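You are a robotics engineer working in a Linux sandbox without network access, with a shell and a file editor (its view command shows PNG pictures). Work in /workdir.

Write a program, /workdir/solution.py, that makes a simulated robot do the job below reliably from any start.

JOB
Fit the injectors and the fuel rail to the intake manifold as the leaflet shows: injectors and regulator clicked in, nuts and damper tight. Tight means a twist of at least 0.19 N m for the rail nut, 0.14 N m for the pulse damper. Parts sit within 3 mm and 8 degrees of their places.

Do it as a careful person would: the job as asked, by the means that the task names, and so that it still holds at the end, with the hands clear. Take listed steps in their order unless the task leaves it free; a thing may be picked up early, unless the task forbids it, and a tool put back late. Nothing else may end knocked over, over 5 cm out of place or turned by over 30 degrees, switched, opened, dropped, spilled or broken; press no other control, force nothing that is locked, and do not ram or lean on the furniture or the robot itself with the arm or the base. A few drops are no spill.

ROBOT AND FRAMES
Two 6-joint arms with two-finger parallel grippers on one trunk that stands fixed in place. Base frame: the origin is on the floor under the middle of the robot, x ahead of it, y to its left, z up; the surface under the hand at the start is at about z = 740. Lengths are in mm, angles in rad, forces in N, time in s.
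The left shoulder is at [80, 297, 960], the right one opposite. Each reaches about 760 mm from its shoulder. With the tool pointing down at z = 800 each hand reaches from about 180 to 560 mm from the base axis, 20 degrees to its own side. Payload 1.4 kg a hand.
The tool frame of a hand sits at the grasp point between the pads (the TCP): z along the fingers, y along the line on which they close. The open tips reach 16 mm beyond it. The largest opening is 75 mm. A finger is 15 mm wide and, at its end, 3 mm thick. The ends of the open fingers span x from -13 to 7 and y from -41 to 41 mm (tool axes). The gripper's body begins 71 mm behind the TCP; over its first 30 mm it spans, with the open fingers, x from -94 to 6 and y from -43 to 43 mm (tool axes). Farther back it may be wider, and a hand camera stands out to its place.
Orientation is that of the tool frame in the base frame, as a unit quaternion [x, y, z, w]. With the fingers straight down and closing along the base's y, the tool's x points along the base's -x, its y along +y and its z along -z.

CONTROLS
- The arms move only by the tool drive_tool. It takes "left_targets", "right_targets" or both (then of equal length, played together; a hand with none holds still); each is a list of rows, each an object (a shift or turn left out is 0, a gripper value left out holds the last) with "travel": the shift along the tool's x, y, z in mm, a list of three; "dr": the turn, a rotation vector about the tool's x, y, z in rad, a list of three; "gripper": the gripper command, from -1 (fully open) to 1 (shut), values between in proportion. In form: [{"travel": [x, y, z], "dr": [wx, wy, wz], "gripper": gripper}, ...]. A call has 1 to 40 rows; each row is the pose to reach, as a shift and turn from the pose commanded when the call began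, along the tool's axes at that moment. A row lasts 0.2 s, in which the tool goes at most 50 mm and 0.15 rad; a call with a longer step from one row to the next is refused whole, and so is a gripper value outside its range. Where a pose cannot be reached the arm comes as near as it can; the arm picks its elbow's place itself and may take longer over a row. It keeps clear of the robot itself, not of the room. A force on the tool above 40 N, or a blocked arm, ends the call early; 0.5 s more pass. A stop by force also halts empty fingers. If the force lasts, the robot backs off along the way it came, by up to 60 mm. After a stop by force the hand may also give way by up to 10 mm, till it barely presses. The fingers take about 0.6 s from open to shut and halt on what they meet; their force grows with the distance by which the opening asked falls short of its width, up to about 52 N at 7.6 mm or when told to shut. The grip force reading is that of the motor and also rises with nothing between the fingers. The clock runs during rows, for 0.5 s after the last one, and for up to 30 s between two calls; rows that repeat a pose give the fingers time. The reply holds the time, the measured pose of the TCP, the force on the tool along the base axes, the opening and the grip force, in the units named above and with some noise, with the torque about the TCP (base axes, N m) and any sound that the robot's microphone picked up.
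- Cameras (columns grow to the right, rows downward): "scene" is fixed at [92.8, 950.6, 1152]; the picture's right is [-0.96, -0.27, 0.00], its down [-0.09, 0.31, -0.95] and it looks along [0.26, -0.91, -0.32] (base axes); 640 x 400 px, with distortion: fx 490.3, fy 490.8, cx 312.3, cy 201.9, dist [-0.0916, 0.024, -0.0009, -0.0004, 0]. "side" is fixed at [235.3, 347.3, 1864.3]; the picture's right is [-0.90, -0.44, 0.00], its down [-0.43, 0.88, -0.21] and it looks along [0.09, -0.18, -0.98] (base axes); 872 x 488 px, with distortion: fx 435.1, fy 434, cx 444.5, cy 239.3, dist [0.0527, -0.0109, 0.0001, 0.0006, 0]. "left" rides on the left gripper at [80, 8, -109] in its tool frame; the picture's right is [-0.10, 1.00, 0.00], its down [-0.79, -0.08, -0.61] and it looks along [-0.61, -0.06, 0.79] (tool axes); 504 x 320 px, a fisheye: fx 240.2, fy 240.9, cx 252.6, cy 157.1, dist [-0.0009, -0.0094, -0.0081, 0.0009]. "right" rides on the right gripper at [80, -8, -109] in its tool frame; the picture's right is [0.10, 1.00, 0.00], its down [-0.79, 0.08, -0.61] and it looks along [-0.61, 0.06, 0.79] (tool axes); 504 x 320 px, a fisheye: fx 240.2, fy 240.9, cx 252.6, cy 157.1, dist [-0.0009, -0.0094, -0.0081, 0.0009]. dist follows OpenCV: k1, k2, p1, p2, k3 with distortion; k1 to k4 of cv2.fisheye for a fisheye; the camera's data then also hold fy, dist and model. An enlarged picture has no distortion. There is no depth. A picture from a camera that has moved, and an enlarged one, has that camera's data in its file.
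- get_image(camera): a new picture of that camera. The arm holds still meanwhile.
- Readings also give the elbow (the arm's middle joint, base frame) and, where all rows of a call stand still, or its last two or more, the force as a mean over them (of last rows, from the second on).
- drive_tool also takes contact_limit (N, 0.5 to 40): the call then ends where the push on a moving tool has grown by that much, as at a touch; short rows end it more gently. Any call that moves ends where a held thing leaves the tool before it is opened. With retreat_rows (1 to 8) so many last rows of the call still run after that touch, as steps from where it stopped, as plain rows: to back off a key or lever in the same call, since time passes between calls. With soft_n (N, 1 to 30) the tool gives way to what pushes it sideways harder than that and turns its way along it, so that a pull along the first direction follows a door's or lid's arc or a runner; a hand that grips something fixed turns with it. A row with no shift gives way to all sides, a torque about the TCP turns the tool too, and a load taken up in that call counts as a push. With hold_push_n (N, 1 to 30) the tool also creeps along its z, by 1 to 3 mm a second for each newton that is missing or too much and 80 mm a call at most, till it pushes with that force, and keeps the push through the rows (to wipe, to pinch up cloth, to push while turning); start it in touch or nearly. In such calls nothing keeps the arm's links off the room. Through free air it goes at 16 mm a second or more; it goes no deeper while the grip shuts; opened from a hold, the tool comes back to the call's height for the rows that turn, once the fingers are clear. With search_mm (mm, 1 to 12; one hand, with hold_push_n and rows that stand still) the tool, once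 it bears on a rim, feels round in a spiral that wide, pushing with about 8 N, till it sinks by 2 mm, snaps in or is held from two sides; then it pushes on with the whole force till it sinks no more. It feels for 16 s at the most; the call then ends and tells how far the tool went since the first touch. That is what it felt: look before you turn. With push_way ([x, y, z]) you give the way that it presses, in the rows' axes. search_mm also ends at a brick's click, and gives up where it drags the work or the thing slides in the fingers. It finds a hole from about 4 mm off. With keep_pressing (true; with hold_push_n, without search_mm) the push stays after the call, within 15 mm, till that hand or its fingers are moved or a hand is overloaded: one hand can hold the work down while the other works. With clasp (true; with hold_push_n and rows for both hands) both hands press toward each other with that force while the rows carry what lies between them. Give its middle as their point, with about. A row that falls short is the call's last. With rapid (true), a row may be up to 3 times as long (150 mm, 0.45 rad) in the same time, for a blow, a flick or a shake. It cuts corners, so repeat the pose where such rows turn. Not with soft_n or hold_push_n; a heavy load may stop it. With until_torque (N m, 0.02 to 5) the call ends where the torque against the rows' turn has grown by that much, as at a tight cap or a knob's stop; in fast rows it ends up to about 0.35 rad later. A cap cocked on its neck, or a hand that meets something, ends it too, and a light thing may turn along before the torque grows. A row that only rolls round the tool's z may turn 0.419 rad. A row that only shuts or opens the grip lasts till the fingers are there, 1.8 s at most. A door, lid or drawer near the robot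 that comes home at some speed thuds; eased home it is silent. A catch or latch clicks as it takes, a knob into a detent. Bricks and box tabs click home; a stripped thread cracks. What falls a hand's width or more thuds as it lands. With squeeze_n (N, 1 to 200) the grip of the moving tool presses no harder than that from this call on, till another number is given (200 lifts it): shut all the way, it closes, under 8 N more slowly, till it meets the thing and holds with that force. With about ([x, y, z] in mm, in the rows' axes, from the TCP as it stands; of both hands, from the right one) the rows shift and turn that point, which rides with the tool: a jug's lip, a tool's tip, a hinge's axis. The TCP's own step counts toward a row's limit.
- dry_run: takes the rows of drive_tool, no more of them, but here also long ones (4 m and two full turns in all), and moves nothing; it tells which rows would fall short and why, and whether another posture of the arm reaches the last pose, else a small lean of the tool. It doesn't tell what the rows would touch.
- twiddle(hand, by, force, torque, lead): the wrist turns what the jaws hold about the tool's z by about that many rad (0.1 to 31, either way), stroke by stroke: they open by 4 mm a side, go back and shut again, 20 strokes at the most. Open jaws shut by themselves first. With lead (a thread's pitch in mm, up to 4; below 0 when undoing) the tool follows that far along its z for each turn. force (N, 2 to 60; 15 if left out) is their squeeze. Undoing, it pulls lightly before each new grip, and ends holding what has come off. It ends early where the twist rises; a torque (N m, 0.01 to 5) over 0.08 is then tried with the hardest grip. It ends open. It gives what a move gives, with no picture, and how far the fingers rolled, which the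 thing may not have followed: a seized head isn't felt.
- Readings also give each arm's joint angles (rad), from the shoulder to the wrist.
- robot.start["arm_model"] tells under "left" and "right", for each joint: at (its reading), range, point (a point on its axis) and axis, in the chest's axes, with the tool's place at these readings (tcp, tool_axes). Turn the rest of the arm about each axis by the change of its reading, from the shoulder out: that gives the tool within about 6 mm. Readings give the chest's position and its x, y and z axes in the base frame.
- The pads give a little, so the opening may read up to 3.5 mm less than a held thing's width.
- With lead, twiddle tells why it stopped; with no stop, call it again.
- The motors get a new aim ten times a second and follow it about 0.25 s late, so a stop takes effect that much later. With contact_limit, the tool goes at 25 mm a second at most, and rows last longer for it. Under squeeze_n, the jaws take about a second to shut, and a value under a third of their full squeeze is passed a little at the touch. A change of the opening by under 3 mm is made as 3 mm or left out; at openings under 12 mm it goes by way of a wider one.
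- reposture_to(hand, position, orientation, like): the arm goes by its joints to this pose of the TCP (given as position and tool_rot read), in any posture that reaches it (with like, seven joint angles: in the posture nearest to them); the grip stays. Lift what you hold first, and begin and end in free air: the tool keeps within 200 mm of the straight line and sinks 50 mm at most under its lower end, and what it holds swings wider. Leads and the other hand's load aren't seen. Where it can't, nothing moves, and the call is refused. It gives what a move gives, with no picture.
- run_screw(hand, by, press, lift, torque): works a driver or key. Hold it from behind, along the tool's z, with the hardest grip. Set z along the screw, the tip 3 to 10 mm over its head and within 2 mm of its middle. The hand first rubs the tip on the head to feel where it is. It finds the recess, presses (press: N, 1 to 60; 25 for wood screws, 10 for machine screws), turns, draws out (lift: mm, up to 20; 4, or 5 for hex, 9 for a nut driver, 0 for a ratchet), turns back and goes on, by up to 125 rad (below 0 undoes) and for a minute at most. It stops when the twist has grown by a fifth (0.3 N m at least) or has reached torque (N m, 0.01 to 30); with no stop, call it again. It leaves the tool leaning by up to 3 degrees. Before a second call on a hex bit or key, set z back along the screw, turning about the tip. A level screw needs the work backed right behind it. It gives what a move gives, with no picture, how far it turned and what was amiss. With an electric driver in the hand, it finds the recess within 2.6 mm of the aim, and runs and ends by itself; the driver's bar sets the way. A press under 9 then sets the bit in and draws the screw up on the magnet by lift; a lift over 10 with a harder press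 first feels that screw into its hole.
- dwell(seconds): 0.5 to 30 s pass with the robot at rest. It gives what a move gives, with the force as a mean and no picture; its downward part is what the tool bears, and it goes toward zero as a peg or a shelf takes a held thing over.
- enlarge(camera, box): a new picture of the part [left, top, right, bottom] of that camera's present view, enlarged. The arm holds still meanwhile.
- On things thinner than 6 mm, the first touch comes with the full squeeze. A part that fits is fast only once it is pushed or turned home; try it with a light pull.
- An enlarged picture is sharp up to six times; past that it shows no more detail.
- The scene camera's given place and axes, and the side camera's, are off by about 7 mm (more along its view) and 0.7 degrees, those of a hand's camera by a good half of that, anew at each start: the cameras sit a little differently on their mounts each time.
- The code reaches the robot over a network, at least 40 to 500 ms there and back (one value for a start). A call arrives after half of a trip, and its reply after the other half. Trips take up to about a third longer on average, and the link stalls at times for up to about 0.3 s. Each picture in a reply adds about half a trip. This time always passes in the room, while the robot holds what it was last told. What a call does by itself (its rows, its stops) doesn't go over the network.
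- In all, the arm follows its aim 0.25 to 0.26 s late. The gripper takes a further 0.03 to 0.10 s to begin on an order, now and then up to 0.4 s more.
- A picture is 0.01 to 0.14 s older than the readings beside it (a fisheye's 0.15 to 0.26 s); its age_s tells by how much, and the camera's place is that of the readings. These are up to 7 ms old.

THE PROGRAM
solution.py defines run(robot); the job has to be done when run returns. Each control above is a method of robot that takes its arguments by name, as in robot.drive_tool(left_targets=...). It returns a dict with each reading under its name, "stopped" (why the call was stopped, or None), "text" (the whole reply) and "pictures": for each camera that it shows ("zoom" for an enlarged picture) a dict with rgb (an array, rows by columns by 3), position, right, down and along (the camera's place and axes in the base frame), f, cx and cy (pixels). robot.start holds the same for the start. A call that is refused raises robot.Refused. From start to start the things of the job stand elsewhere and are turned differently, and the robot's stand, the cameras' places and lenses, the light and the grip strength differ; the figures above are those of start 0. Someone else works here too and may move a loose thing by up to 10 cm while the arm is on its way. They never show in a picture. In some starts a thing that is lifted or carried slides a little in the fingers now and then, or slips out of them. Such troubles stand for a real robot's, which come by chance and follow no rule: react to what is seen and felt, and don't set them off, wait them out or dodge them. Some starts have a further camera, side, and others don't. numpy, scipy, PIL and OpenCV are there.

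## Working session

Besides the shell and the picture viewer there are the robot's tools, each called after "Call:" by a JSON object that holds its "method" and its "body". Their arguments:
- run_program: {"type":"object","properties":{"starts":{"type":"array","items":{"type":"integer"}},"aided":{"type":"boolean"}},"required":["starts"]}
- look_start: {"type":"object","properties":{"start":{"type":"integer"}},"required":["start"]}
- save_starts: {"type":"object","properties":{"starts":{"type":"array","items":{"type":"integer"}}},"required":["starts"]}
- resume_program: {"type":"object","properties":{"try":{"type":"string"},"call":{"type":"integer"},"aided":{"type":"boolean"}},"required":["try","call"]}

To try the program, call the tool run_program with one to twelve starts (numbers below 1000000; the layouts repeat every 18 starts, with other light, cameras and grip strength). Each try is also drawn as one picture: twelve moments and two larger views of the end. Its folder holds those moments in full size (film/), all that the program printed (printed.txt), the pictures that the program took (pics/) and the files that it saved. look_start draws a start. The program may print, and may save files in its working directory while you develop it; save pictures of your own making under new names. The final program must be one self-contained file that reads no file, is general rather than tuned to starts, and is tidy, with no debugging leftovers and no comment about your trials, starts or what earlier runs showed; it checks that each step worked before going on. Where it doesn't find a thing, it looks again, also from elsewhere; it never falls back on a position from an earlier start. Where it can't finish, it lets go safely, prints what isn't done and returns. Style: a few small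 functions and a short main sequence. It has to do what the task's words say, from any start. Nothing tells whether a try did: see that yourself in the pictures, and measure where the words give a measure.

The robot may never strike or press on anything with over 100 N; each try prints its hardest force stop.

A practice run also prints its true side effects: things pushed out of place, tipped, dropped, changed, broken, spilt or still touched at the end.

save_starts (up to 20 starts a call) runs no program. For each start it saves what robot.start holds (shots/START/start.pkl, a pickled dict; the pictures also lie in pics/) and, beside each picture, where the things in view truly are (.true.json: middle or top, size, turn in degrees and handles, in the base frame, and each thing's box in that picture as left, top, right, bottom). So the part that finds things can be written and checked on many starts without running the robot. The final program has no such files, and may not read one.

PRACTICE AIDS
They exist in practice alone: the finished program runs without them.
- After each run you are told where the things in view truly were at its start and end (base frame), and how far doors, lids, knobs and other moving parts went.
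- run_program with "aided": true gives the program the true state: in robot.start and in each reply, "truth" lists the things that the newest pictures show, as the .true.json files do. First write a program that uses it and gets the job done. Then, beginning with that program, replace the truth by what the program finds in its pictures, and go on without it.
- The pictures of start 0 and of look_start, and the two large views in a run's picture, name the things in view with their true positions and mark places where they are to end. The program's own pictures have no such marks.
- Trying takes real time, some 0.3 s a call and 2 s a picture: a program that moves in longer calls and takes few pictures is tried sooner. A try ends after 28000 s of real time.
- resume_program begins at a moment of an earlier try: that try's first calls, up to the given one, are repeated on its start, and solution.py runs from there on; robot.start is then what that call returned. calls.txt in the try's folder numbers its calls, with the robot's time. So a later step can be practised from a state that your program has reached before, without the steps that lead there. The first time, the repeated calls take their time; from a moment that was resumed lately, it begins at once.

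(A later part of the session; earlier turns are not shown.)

View /workdir/runs/002_start0/film.png

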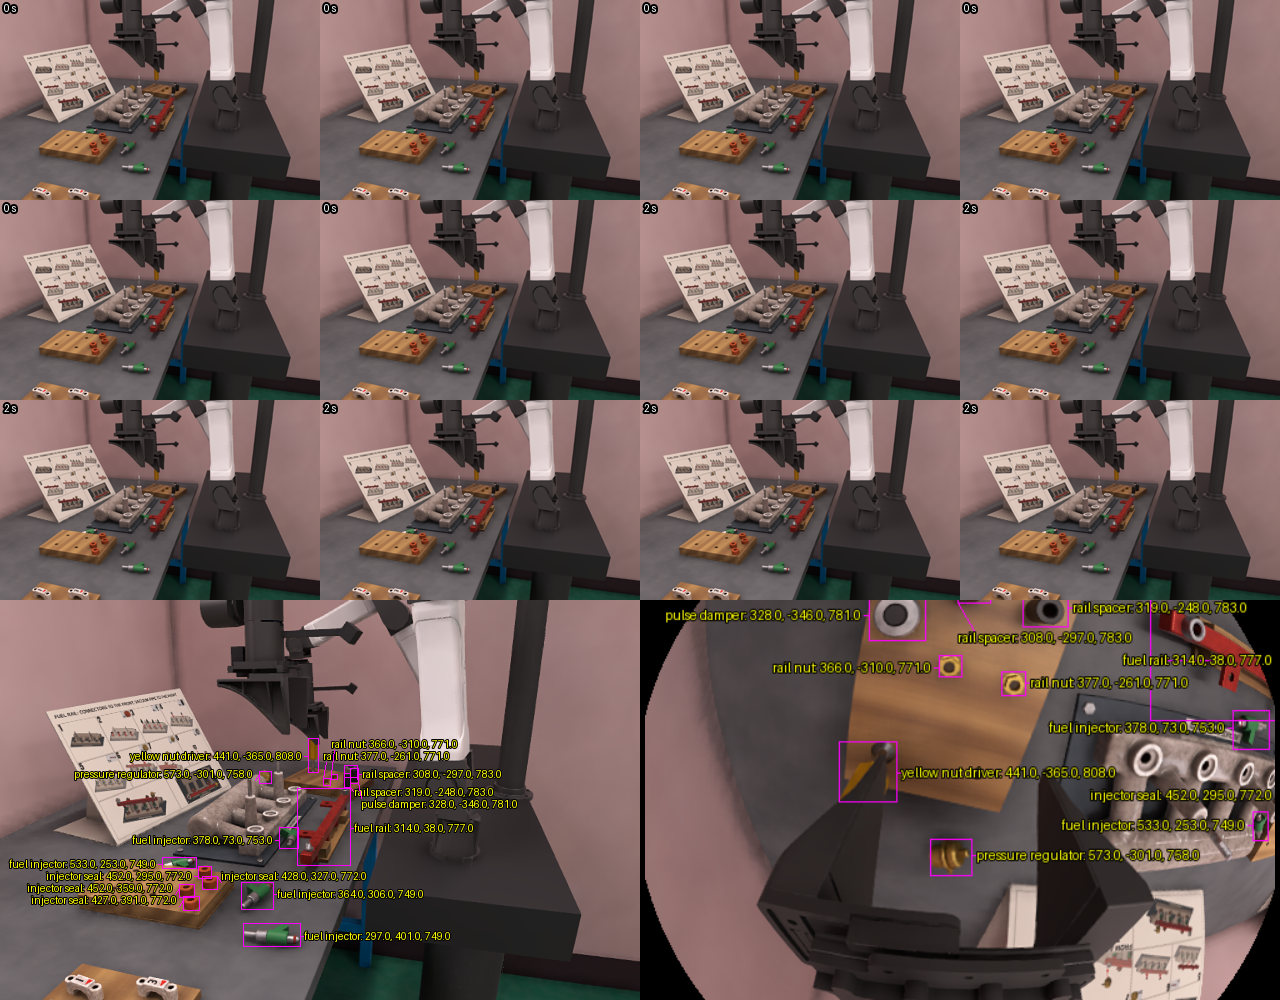

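View /workdir/runs/002_start0/pics/001_zoom.png

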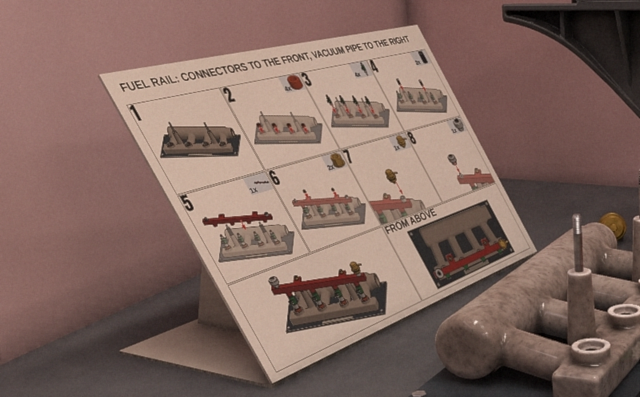

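View /workdir/runs/002_start0/pics/002_zoom.png

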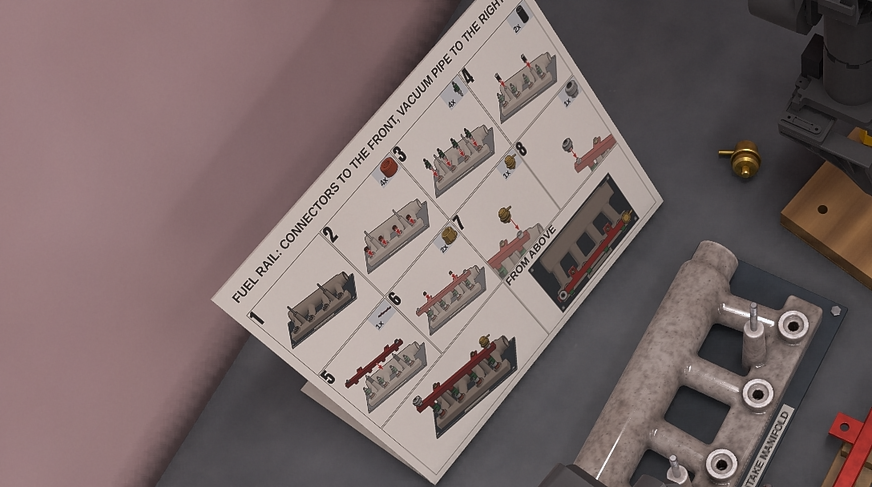

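View /workdir/runs/002_start0/pics/003_zoom.png

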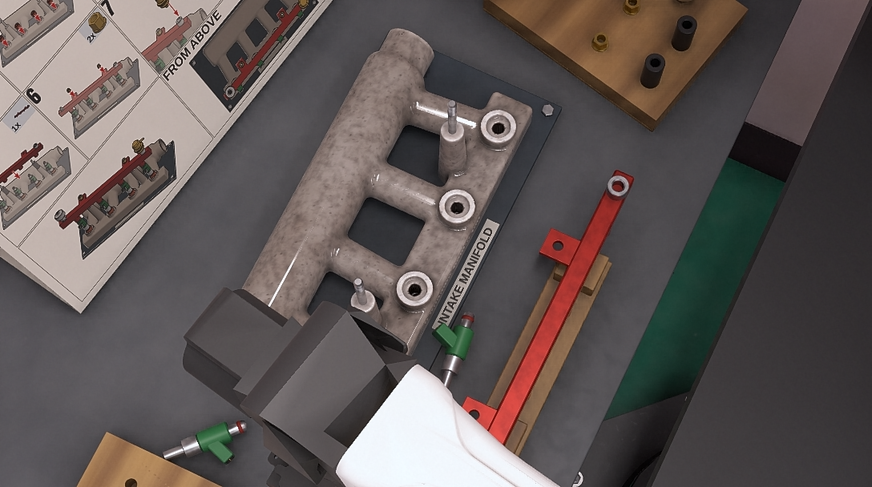

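View /workdir/runs/002_start0/pics/004_zoom.png

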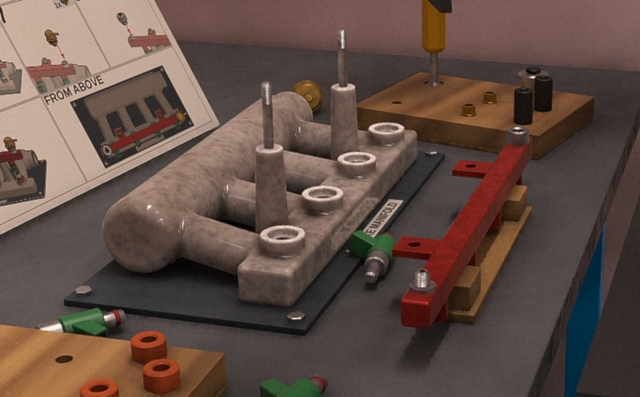

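```bash
cd /workdir; cat > mont.py <<'E'
import sys,cv2,numpy as np
def mont(files,cols,out,scale=1.0,labels=None):
    ims=[cv2.imread(f) if isinstance(f,str) else f for f in files]
    ims=[cv2.resize(i,None,fx=scale,fy=scale,interpolation=cv2.INTER_AREA if scale<1 else cv2.INTER_CUBIC) if scale!=1 else i.copy() for i in ims]
    h=max(i.shape[0] for i in ims);w=max(i.shape[1] for i in ims)
    rows=(len(ims)+cols-1)//cols
    M=np.zeros((rows*h,cols*w,3),np.uint8)
    for k,i in enumerate(ims):
        lab=labels[k] if labels else (files[k].split('/')[-1][:-4] if isinstance(files[k],str) else str(k))
        cv2.putText(i,str(lab),(3,14),0,0.5,(0,255,255),1)
        M[k//cols*h:k//cols*h+i.shape[0],k%cols*w:k%cols*w+i.shape[1]]=i
    cv2.imwrite(out,M)
if __name__=='__main__':
    mont(sys.argv[4:],int(sys.argv[2]),sys.argv[1],float(sys.argv[3]))
E
python3 - <<'E'
from mont import *
mont([f'shots/{i}/pics/000_scene.png' for i in range(9)],3,'/tmp/a.png',1,labels=list(range(9)))
mont([f'shots/{i}/pics/000_scene.png' for i in range(9,18)],3,'/tmp/b.png',1,labels=list(range(9,18)))
import pickle,json,glob
for i in range(18):
    s=pickle.load(open(f'shots/{i}/start.pkl','rb'))
    T={}
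    for f in glob.glob(f'shots/{i}/pics/*.true.json'):
        for t in json.load(open(f))['things']:
            T[(t['name'],tuple(t['centre']))]=t
    print(i,s['left_position'],s['right_position'],s['chest position'],s['pictures']['scene']['position'],s['pictures']['side']['position'])
    for n in ['fuel injector','pressure regulator','fuel rail','injector seal','rail spacer','rail nut','pulse damper','yellow nut driver']:
        print('   ',n,[(tuple(int(x) for x in k[1]),int(t['yaw']),t['tilt']) for k,t in T.items() if k[0]==n])
    print('   other',set(k[0] for k in T)-set(['fuel injector','pressure regulator','fuel rail','injector seal','rail spacer','rail nut','pulse damper','yellow nut driver']))
E
```

```text
0 [303.5, 253.5, 1024.4] [400.5, -300.2, 884.2] [0.1, 0.1, 960.1] [  92.8  950.6 1152. ] [ 235.3  347.3 1864.3]
    fuel injector [((364, 306, 749), -13, 90), ((533, 253, 749), -42, 90), ((297, 401, 749), -86, 90), ((378, 73, 753), -173, 90)]
    pressure regulator [((573, -301, 758), 25, 104)]
    fuel rail [((314, 38, 777), -90, 0)]
    injector seal [((427, 391, 772), -90, 0), ((452, 359, 772), -90, 0), ((428, 327, 772), -90, 0), ((452, 295, 772), -90, 0)]
    rail spacer [((319, -248, 783), -103, 0), ((308, -297, 783), -103, 0)]
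    rail nut [((377, -261, 771), -103, 0), ((366, -310, 771), -103, 0)]
    pulse damper [((328, -346, 781), -103, 0)]
    yellow nut driver [((441, -365, 808), -103, 0)]
   other set()
1 [268.5, 450.2, 1023.8] [286.8, -171.0, 1024.9] [0.0, 0.0, 960.0] [ 866.7  789.7 1327.7] [ 301.6 -362.6 1886. ]
    fuel injector [((647, 308, 749), -150, 90), ((648, 103, 753), 64, 80), ((541, 126, 749), -96, 90), ((619, 198, 749), 154, 90)]
    pressure regulator [((544, -523, 758), 27, 104)]
    fuel rail [((400, -143, 777), -93, 0)]
    injector seal [((406, 260, 772), -82, 0), ((434, 231, 772), -82, 0), ((415, 196, 772), -82, 0), ((443, 168, 772), -82, 0)]
    rail spacer [((495, -345, 783), -95, 0), ((491, -395, 783), -95, 0)]
    rail nut [((555, -350, 771), -95, 0), ((551, -399, 771), -95, 0)]
    pulse damper [((517, -440, 781), -95, 0)]
    yellow nut driver []
   other {'rail rest'}
2 [215.1, 504.1, 1024.5] [399.9, -299.4, 884.4] [0.1, 0.0, 960.0] [ 634.2 1348.  1340.8] [  51.   414.9 1737.2]
    fuel injector [((666, 481, 749), 76, 90), ((802, 445, 749), -67, 90), ((528, 233, 760), 72, 104), ((427, 424, 749), -8, 90)]
    pressure regulator [((413, -177, 758), -179, 104)]
    fuel rail [((451, 80, 777), -95, 0)]
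    injector seal [((490, 398, 772), -90, 0), ((514, 366, 772), -90, 0), ((490, 334, 772), -90, 0), ((514, 302, 772), -90, 0)]
    rail spacer [((492, -224, 783), -90, 0), ((492, -274, 783), -90, 0)]
    rail nut [((552, -224, 771), -90, 0), ((552, -274, 771), -90, 0)]
    pulse damper [((522, -317, 781), -90, 0)]
    yellow nut driver []
   other {'fittings board'}
3 [299.1, 146.3, 1025.3] [297.5, -150.4, 1024.9] [-0.1, 0.1, 960.0] [ 408.5  824.2 1320.8] [  90.  -288.3 1853.3]
    fuel injector [((606, 303, 749), -21, 90), ((443, 336, 749), -158, 90), ((538, 180, 749), 179, 90), ((437, 109, 753), 69, 98)]
    pressure regulator [((283, -328, 758), 69, 104)]
    fuel rail [((316, -67, 777), -92, 0)]
    injector seal [((292, 249, 772), -90, 0), ((315, 217, 772), -90, 0), ((291, 185, 772), -90, 0), ((315, 153, 772), -90, 0)]
    rail spacer [((393, -436, 783), -67, 0), ((412, -482, 783), -67, 0)]
    rail nut [((448, -413, 771), -67, 0), ((468, -459, 771), -67, 0)]
    pulse damper [((457, -510, 781), -67, 0)]
    yellow nut driver []
   other {'rail rest'}
4 [321.4, 229.2, 1024.7] [263.4, -69.0, 1024.7] [0.0, 0.1, 959.9] [-102.3 1195.9 1210.3] [ 151.4 -234.3 1885.1]
    fuel injector [((519, 142, 755), -32, 87), ((429, 426, 749), 141, 90), ((316, 235, 749), -1, 90), ((542, 391, 749), 132, 90)]
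    pressure regulator [((483, -472, 758), -4, 104)]
    fuel rail [((381, -31, 777), -92, 0)]
    injector seal [((390, 298, 772), -90, 0), ((414, 266, 772), -90, 0), ((390, 234, 772), -90, 0), ((414, 202, 772), -90, 0)]
    rail spacer [((373, -301, 783), -90, 0), ((373, -351, 783), -90, 0)]
    rail nut [((433, -301, 771), -90, 0), ((433, -351, 771), -90, 0)]
    pulse damper [((402, -394, 781), -90, 0)]
    yellow nut driver []
   other {'rail rest'}
5 [278.6, 183.7, 1024.9] [400.4, -300.4, 884.3] [0.1, -0.1, 960.0] [-100.4 1093.  1490. ] [ 234.5  317.2 1855.4]
    fuel injector [((578, 412, 749), -104, 90), ((328, 391, 749), -98, 90), ((491, 177, 755), 76, 90), ((595, 276, 749), -11, 90)]
    pressure regulator [((431, -411, 758), -174, 104)]
    fuel rail [((358, 6, 768), 85, 87)]
    injector seal [((340, 348, 772), -90, 0), ((364, 316, 772), -90, 0), ((340, 284, 772), -90, 0), ((364, 252, 772), -90, 0)]
    rail spacer [((342, -255, 783), -90, 0), ((342, -305, 783), -90, 0)]
    rail nut [((402, -255, 771), -90, 0), ((402, -305, 771), -90, 0)]
    pulse damper [((371, -348, 781), -90, 0)]
    yellow nut driver [((486, -342, 808), -90, 0)]
   other set()
6 [290.2, 165.0, 1025.0] [278.0, -436.3, 1023.4] [0.1, 0.1, 959.9] [  51.  1228.6 1228.6] [ 137.9  290.8 1840.4]
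    fuel injector [((470, 150, 753), 95, 90), ((358, 396, 749), 44, 90), ((606, 299, 749), -130, 90), ((468, 374, 749), -117, 90)]
    pressure regulator [((301, -367, 758), 151, 104)]
    fuel rail [((330, -15, 777), -89, 0)]
    injector seal [((390, 298, 772), -90, 0), ((414, 266, 772), -90, 0), ((390, 234, 772), -90, 0), ((414, 202, 772), -90, 0)]
    rail spacer [((500, -377, 783), -67, 0), ((520, -423, 783), -67, 0)]
    rail nut [((555, -353, 771), -67, 0), ((575, -399, 771), -67, 0)]
    pulse damper [((564, -450, 781), -67, 0)]
    yellow nut driver []
   other {'rail rest'}
7 [297.0, 260.7, 1024.8] [399.7, -300.7, 884.2] [-0.2, 0.0, 960.1] [ -16.2  888.3 1174.3] [ 547.4   67.8 2271.4]
    fuel injector [((644, 369, 749), 126, 90), ((636, 483, 749), -46, 90), ((675, 302, 749), -8, 90), ((303, 406, 749), 105, 90)]
    pressure regulator [((444, -377, 758), -4, 104)]
    fuel rail [((388, 76, 777), -99, 0)]
    injector seal [((390, 398, 772), -90, 0), ((414, 366, 772), -90, 0), ((390, 334, 772), -90, 0), ((414, 302, 772), -90, 0)]
    rail spacer [((368, -203, 783), -93, 0), ((365, -253, 783), -93, 0)]
    rail nut [((428, -206, 771), -93, 0), ((425, -256, 771), -93, 0)]
    pulse damper [((392, -297, 781), -93, 0)]
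    yellow nut driver [((508, -298, 808), -93, 0)]
   other set()
8 [260.9, 458.2, 1023.1] [292.1, -161.3, 1025.0] [-0.2, -0.1, 960.0] [ 160.3 1236.  1234.1] [ 143.9 -162.5 1880.1]
    fuel injector [((415, 59, 752), 176, 97), ((693, 268, 749), -109, 90), ((598, 222, 749), 175, 90), ((686, 112, 749), -37, 90)]
    pressure regulator [((304, -432, 758), -79, 104)]
    fuel rail [((306, -110, 763), -84, 0)]
    injector seal [((390, 248, 772), -90, 0), ((414, 216, 772), -90, 0), ((390, 184, 772), -90, 0), ((414, 152, 772), -90, 0)]
    rail spacer [((465, -417, 783), -73, 0), ((480, -465, 783), -73, 0)]
    rail nut [((523, -400, 771), -73, 0), ((537, -447, 771), -73, 0)]
    pulse damper [((521, -497, 781), -73, 0)]
    yellow nut driver []
   other {'rail rest'}
9 [245.4, 479.5, 1024.7] [259.9, -83.1, 1025.2] [0.1, -0.1, 959.9] [-378.2 1002.  1194.8] [ 527.2  134.2 2243.4]
    fuel injector [((383, 202, 749), -158, 89), ((511, -37, 777), -89, 44), ((576, 137, 755), 48, 90), ((393, 345, 749), -158, 90)]
    pressure regulator [((639, -349, 758), -7, 104)]
    fuel rail [((356, -8, 763), 81, 0)]
    injector seal [((503, 348, 772), -101, 0), ((520, 312, 772), -101, 0), ((491, 285, 772), -101, 0), ((508, 249, 772), -101, 0)]
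    rail spacer [((402, -336, 783), -109, 0), ((385, -384, 783), -109, 0)]
    rail nut [((458, -356, 771), -109, 0), ((442, -403, 771), -109, 0)]
    pulse damper [((400, -434, 781), -109, 0)]
    yellow nut driver []
   other {'rail rest'}
10 [252.9, 472.3, 1023.7] [267.1, -450.6, 1022.8] [0.0, -0.0, 959.9] [ 754.   860.6 1319.3] [ 208.  -239.7 1889.1]
    fuel injector [((698, 321, 749), 76, 90), ((399, 218, 749), 37, 90), ((403, 359, 749), 46, 90), ((710, 118, 749), 63, 90)]
    pressure regulator [((692, -214, 758), 75, 104)]
    fuel rail [((435, -101, 777), -83, 0)]
    injector seal [((513, 275, 772), -86, 0), ((539, 244, 772), -86, 0), ((518, 211, 772), -86, 0), ((544, 181, 772), -86, 0)]
    rail spacer [((439, -435, 783), -61, 0), ((464, -479, 783), -61, 0)]
    rail nut [((492, -406, 771), -61, 0), ((516, -450, 771), -61, 0)]
    pulse damper [((511, -502, 781), -61, 0)]
    yellow nut driver []
   other {'number three inlet cap'}
11 [322.0, 340.7, 1024.8] [399.5, -300.5, 884.2] [-0.2, -0.0, 959.9] [  -6.3  942.9 1226.6] [ 568.8  182.2 2231. ]
    fuel injector [((279, 322, 749), 11, 90), ((295, 507, 749), 14, 90), ((415, 551, 749), 88, 90), ((659, 480, 749), 111, 90)]
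    pressure regulator [((642, -197, 758), 19, 104)]
    fuel rail [((315, 68, 777), -81, 0)]
    injector seal [((407, 454, 772), -80, 0), ((436, 426, 772), -80, 0), ((417, 391, 772), -80, 0), ((446, 363, 772), -80, 0)]
    rail spacer [((435, -149, 783), -100, 0), ((426, -199, 783), -100, 0)]
    rail nut [((494, -159, 771), -100, 0), ((485, -209, 771), -100, 0)]
    pulse damper [((449, -246, 781), -100, 0)]
    yellow nut driver [((563, -259, 808), -100, 0)]
   other set()
12 [276.0, 281.6, 1025.1] [399.7, -300.5, 884.6] [0.1, -0.1, 960.1] [-140.4  747.4 1299.5] [ 526.5  333.7 1850.3]
    fuel injector [((296, 469, 749), -139, 90), ((431, 131, 753), 176, 90), ((307, 357, 749), 139, 90), ((300, 283, 749), 18, 90)]
    pressure regulator [((367, -76, 760), -161, 104)]
    fuel rail [((360, 100, 777), -91, 0)]
    injector seal [((413, 492, 772), -98, 0), ((432, 457, 772), -98, 0), ((404, 428, 772), -98, 0), ((423, 393, 772), -98, 0)]
    rail spacer [((419, -180, 783), -88, 0), ((421, -230, 783), -88, 0)]
    rail nut [((479, -178, 771), -88, 0), ((481, -228, 771), -88, 0)]
    pulse damper [((452, -272, 781), -88, 0)]
    yellow nut driver []
   other {'fittings board'}
13 [260.8, 459.3, 1022.2] [258.0, -460.7, 1024.9] [-0.1, 0.1, 960.1] [-187.5 1100.4 1182.3] [ 282.3 -109.6 1890.9]
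    fuel injector [((354, 262, 749), -76, 90), ((725, 234, 749), -91, 90), ((475, 15, 753), -160, 90), ((642, 163, 751), 67, 94)]
    pressure regulator [((579, -276, 758), 92, 104)]
    fuel rail [((387, -70, 777), -96, 0)]
    injector seal [((440, 298, 772), -90, 0), ((464, 266, 772), -90, 0), ((440, 234, 772), -90, 0), ((464, 202, 772), -90, 0)]
    rail spacer [((442, -377, 783), -73, 0), ((457, -424, 783), -73, 0)]
    rail nut [((499, -359, 771), -73, 0), ((514, -406, 771), -73, 0)]
    pulse damper [((498, -456, 781), -73, 0)]
    yellow nut driver []
   other {'number three inlet cap'}
14 [298.6, 259.0, 1024.6] [375.7, -474.3, 885.2] [0.1, 0.0, 960.0] [ 151.4  880.9 1221.4] [ 173.3  -75.9 1891.5]
    fuel injector [((453, 414, 749), -72, 90), ((633, 204, 753), 7, 96), ((315, 321, 749), -97, 90), ((592, 255, 749), 145, 90)]
    pressure regulator [((625, -219, 763), -108, 104)]
    fuel rail [((386, -10, 777), -82, 0)]
    injector seal [((390, 348, 772), -90, 0), ((414, 316, 772), -90, 0), ((390, 284, 772), -90, 0), ((414, 252, 772), -90, 0)]
    rail spacer [((474, -314, 783), -75, 0), ((487, -363, 783), -75, 0)]
    rail nut [((532, -299, 771), -75, 0), ((545, -347, 771), -75, 0)]
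    pulse damper [((527, -396, 781), -75, 0)]
    yellow nut driver []
   other {'fittings board'}
15 [256.1, 469.7, 1023.8] [258.9, -88.8, 1024.8] [0.0, 0.0, 960.2] [  69.1  876.4 1098. ] [  37.1   42.  2219.1]
    fuel injector [((447, 416, 749), 113, 90), ((478, 161, 749), -106, 90), ((417, 12, 750), -158, 80), ((357, 289, 749), -135, 90)]
    pressure regulator [((401, -477, 758), 35, 104)]
    fuel rail [((316, -72, 777), 94, 0)]
    injector seal [((475, 329, 772), -92, 0), ((498, 296, 772), -92, 0), ((473, 265, 772), -92, 0), ((496, 232, 772), -92, 0)]
    rail spacer [((382, -319, 783), -89, 0), ((382, -369, 783), -89, 0)]
    rail nut [((442, -318, 771), -89, 0), ((442, -368, 771), -89, 0)]
    pulse damper [((413, -411, 781), -89, 0)]
    yellow nut driver []
   other {'rail rest'}
16 [301.4, 253.4, 1025.0] [398.0, -299.1, 884.6] [0.1, -0.2, 960.1] [  52.6  858.  1293.6] [ 180.8  285.5 1836.9]
    fuel injector [((455, 252, 749), 161, 90), ((697, 215, 750), 21, 91), ((664, 382, 749), -83, 90), ((648, 471, 749), 96, 90)]
    pressure regulator [((534, -334, 758), -85, 104)]
    fuel rail [((393, 100, 777), -86, 0)]
    injector seal [((391, 428, 772), -87, 0), ((417, 397, 772), -87, 0), ((395, 364, 772), -87, 0), ((420, 334, 772), -87, 0)]
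    rail spacer [((403, -139, 783), -99, 0), ((395, -188, 783), -99, 0)]
    rail nut [((462, -147, 771), -99, 0), ((455, -197, 771), -99, 0)]
    pulse damper [((419, -235, 781), -99, 0)]
    yellow nut driver [((533, -246, 808), -99, 0)]
   other set()
17 [262.8, 454.4, 1022.8] [295.9, -154.8, 1025.0] [-0.2, 0.2, 959.8] [ 148.4  883.  1103.4] [  54.3 -163.  1834.8]
    fuel injector [((530, 339, 749), 81, 90), ((547, 102, 752), 77, 90), ((321, 191, 749), -43, 90), ((414, -38, 750), -168, 81)]
    pressure regulator [((559, -384, 758), -143, 104)]
    fuel rail [((345, -111, 777), -89, 0)]
    injector seal [((390, 248, 772), -90, 0), ((414, 216, 772), -90, 0), ((390, 184, 772), -90, 0), ((414, 152, 772), -90, 0)]
    rail spacer [((414, -374, 783), -118, 0), ((390, -418, 783), -118, 0)]
    rail nut [((466, -402, 771), -118, 0), ((443, -446, 771), -118, 0)]
    pulse damper [((396, -470, 781), -118, 0)]
    yellow nut driver []
   other {'rail rest'}
```

View /tmp/a.png

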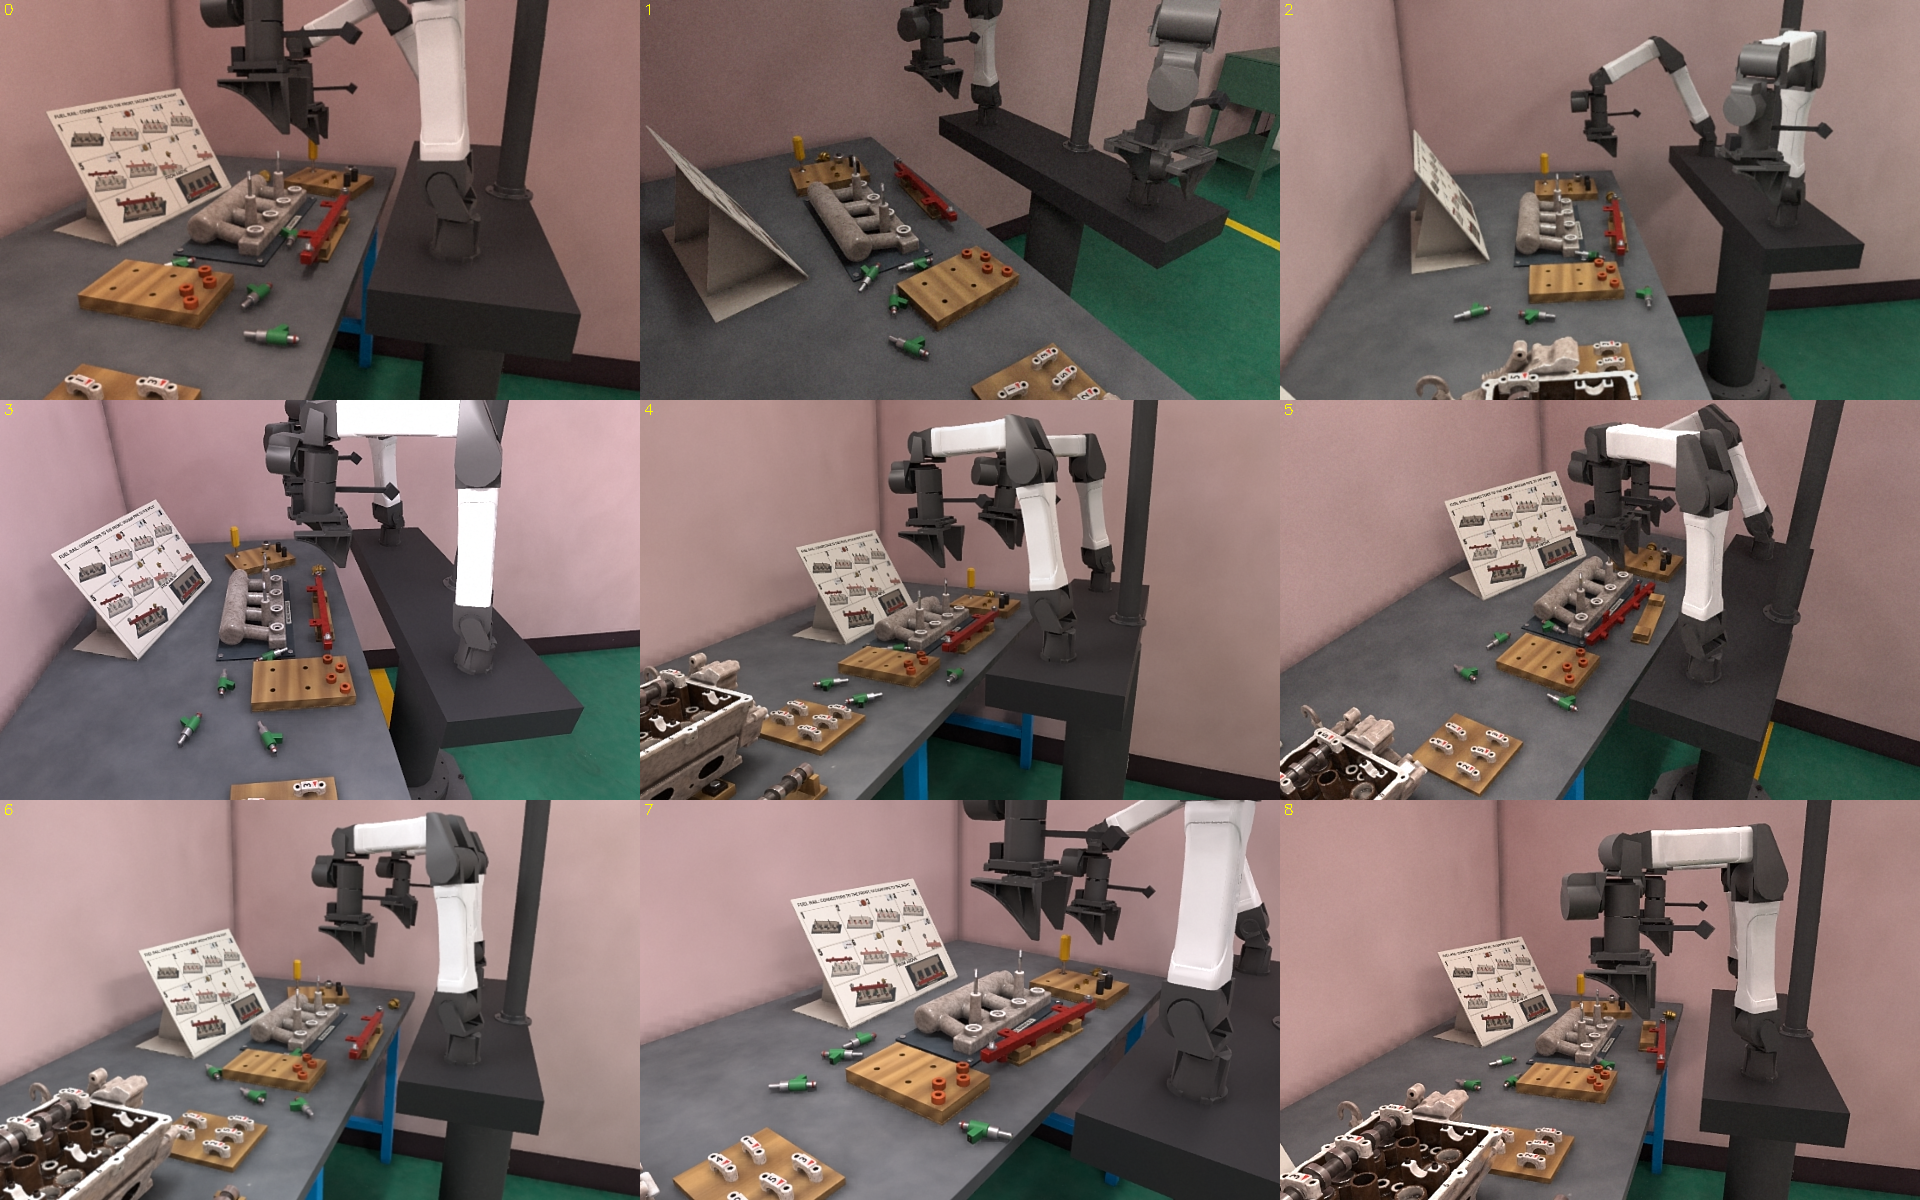

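View /tmp/b.png

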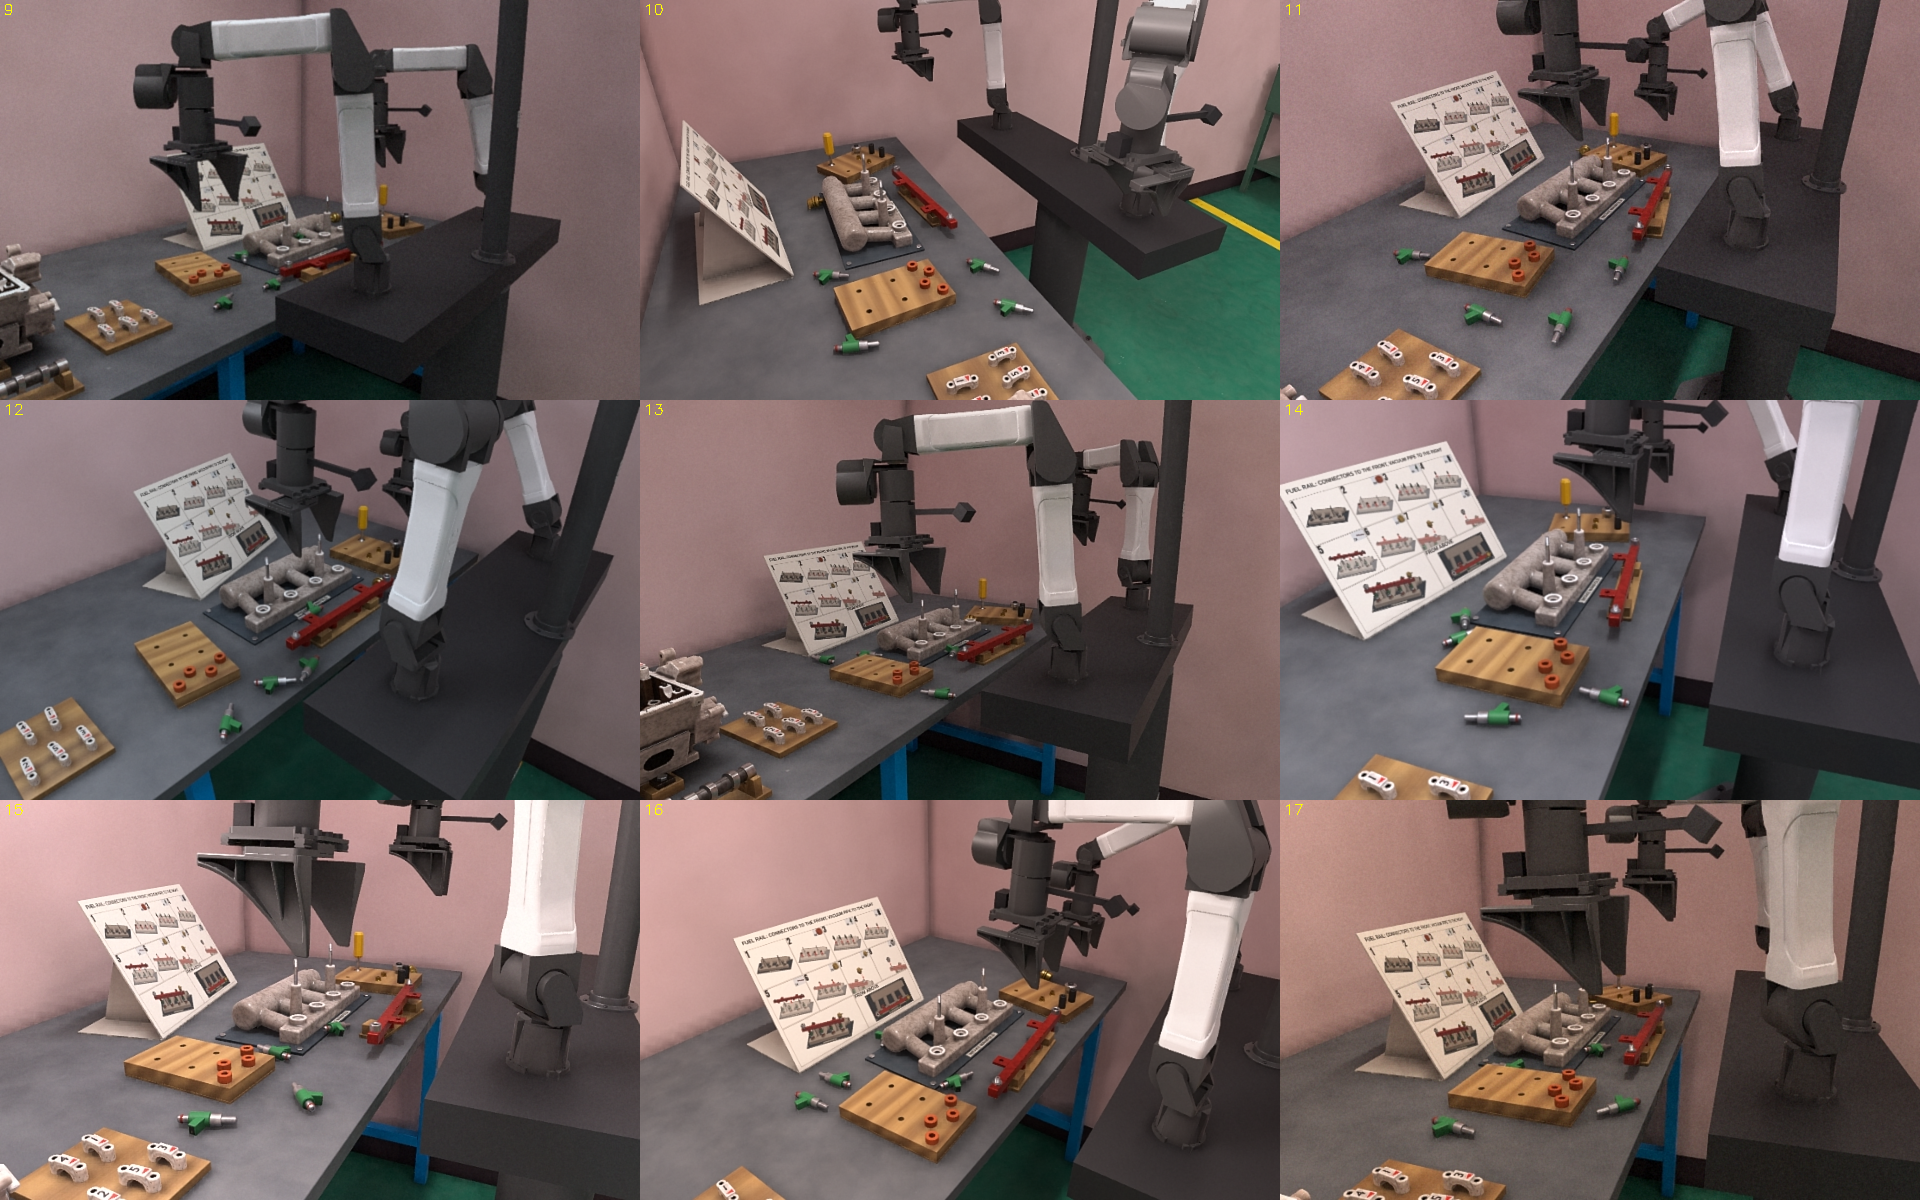

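```bash
cd /workdir; python3 - <<'E'
import pickle,numpy as np,cv2
from mont import *
def proj(p,P):
    d=P-np.array(p['position']); x=d@np.array(p['right']);y=d@np.array(p['down']);z=d@np.array(p['along'])
    a=x/z;b=y/z;k=p['dist'];r2=a*a+b*b;s=1+k[0]*r2+k[1]*r2*r2
    return p['f']*a*s+p['cx'],p['fy']*b*s+p['cy']
ims=[]
for i in range(18):
    s=pickle.load(open(f'shots/{i}/start.pkl','rb'))
    p=s['pictures']['side']
    X,Y=np.meshgrid(np.arange(850,220,-2.),np.arange(620,-620,-2.),indexing='ij')
    u,v=proj(p,np.dstack([X,Y,X*0+755]))
    ims.append(cv2.remap(p['rgb'][...,::-1].copy(),u.astype('f4'),v.astype('f4'),cv2.INTER_CUBIC))
print({k:(type(v),getattr(v,'shape',None)) for k,v in p.items()})
mont(ims,3,'/tmp/a.png')
E
```

```text
{'position': (<class 'numpy.ndarray'>, (3,)), 'right': (<class 'numpy.ndarray'>, (3,)), 'down': (<class 'numpy.ndarray'>, (3,)), 'along': (<class 'numpy.ndarray'>, (3,)), 'f': (<class 'float'>, None), 'cx': (<class 'float'>, None), 'cy': (<class 'float'>, None), 'fy': (<class 'float'>, None), 'dist': (<class 'numpy.ndarray'>, (5,)), 'model': (<class 'str'>, None), 'age_s': (<class 'float'>, None), 'rgb': (<class 'numpy.ndarray'>, (488, 872, 3))}
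```

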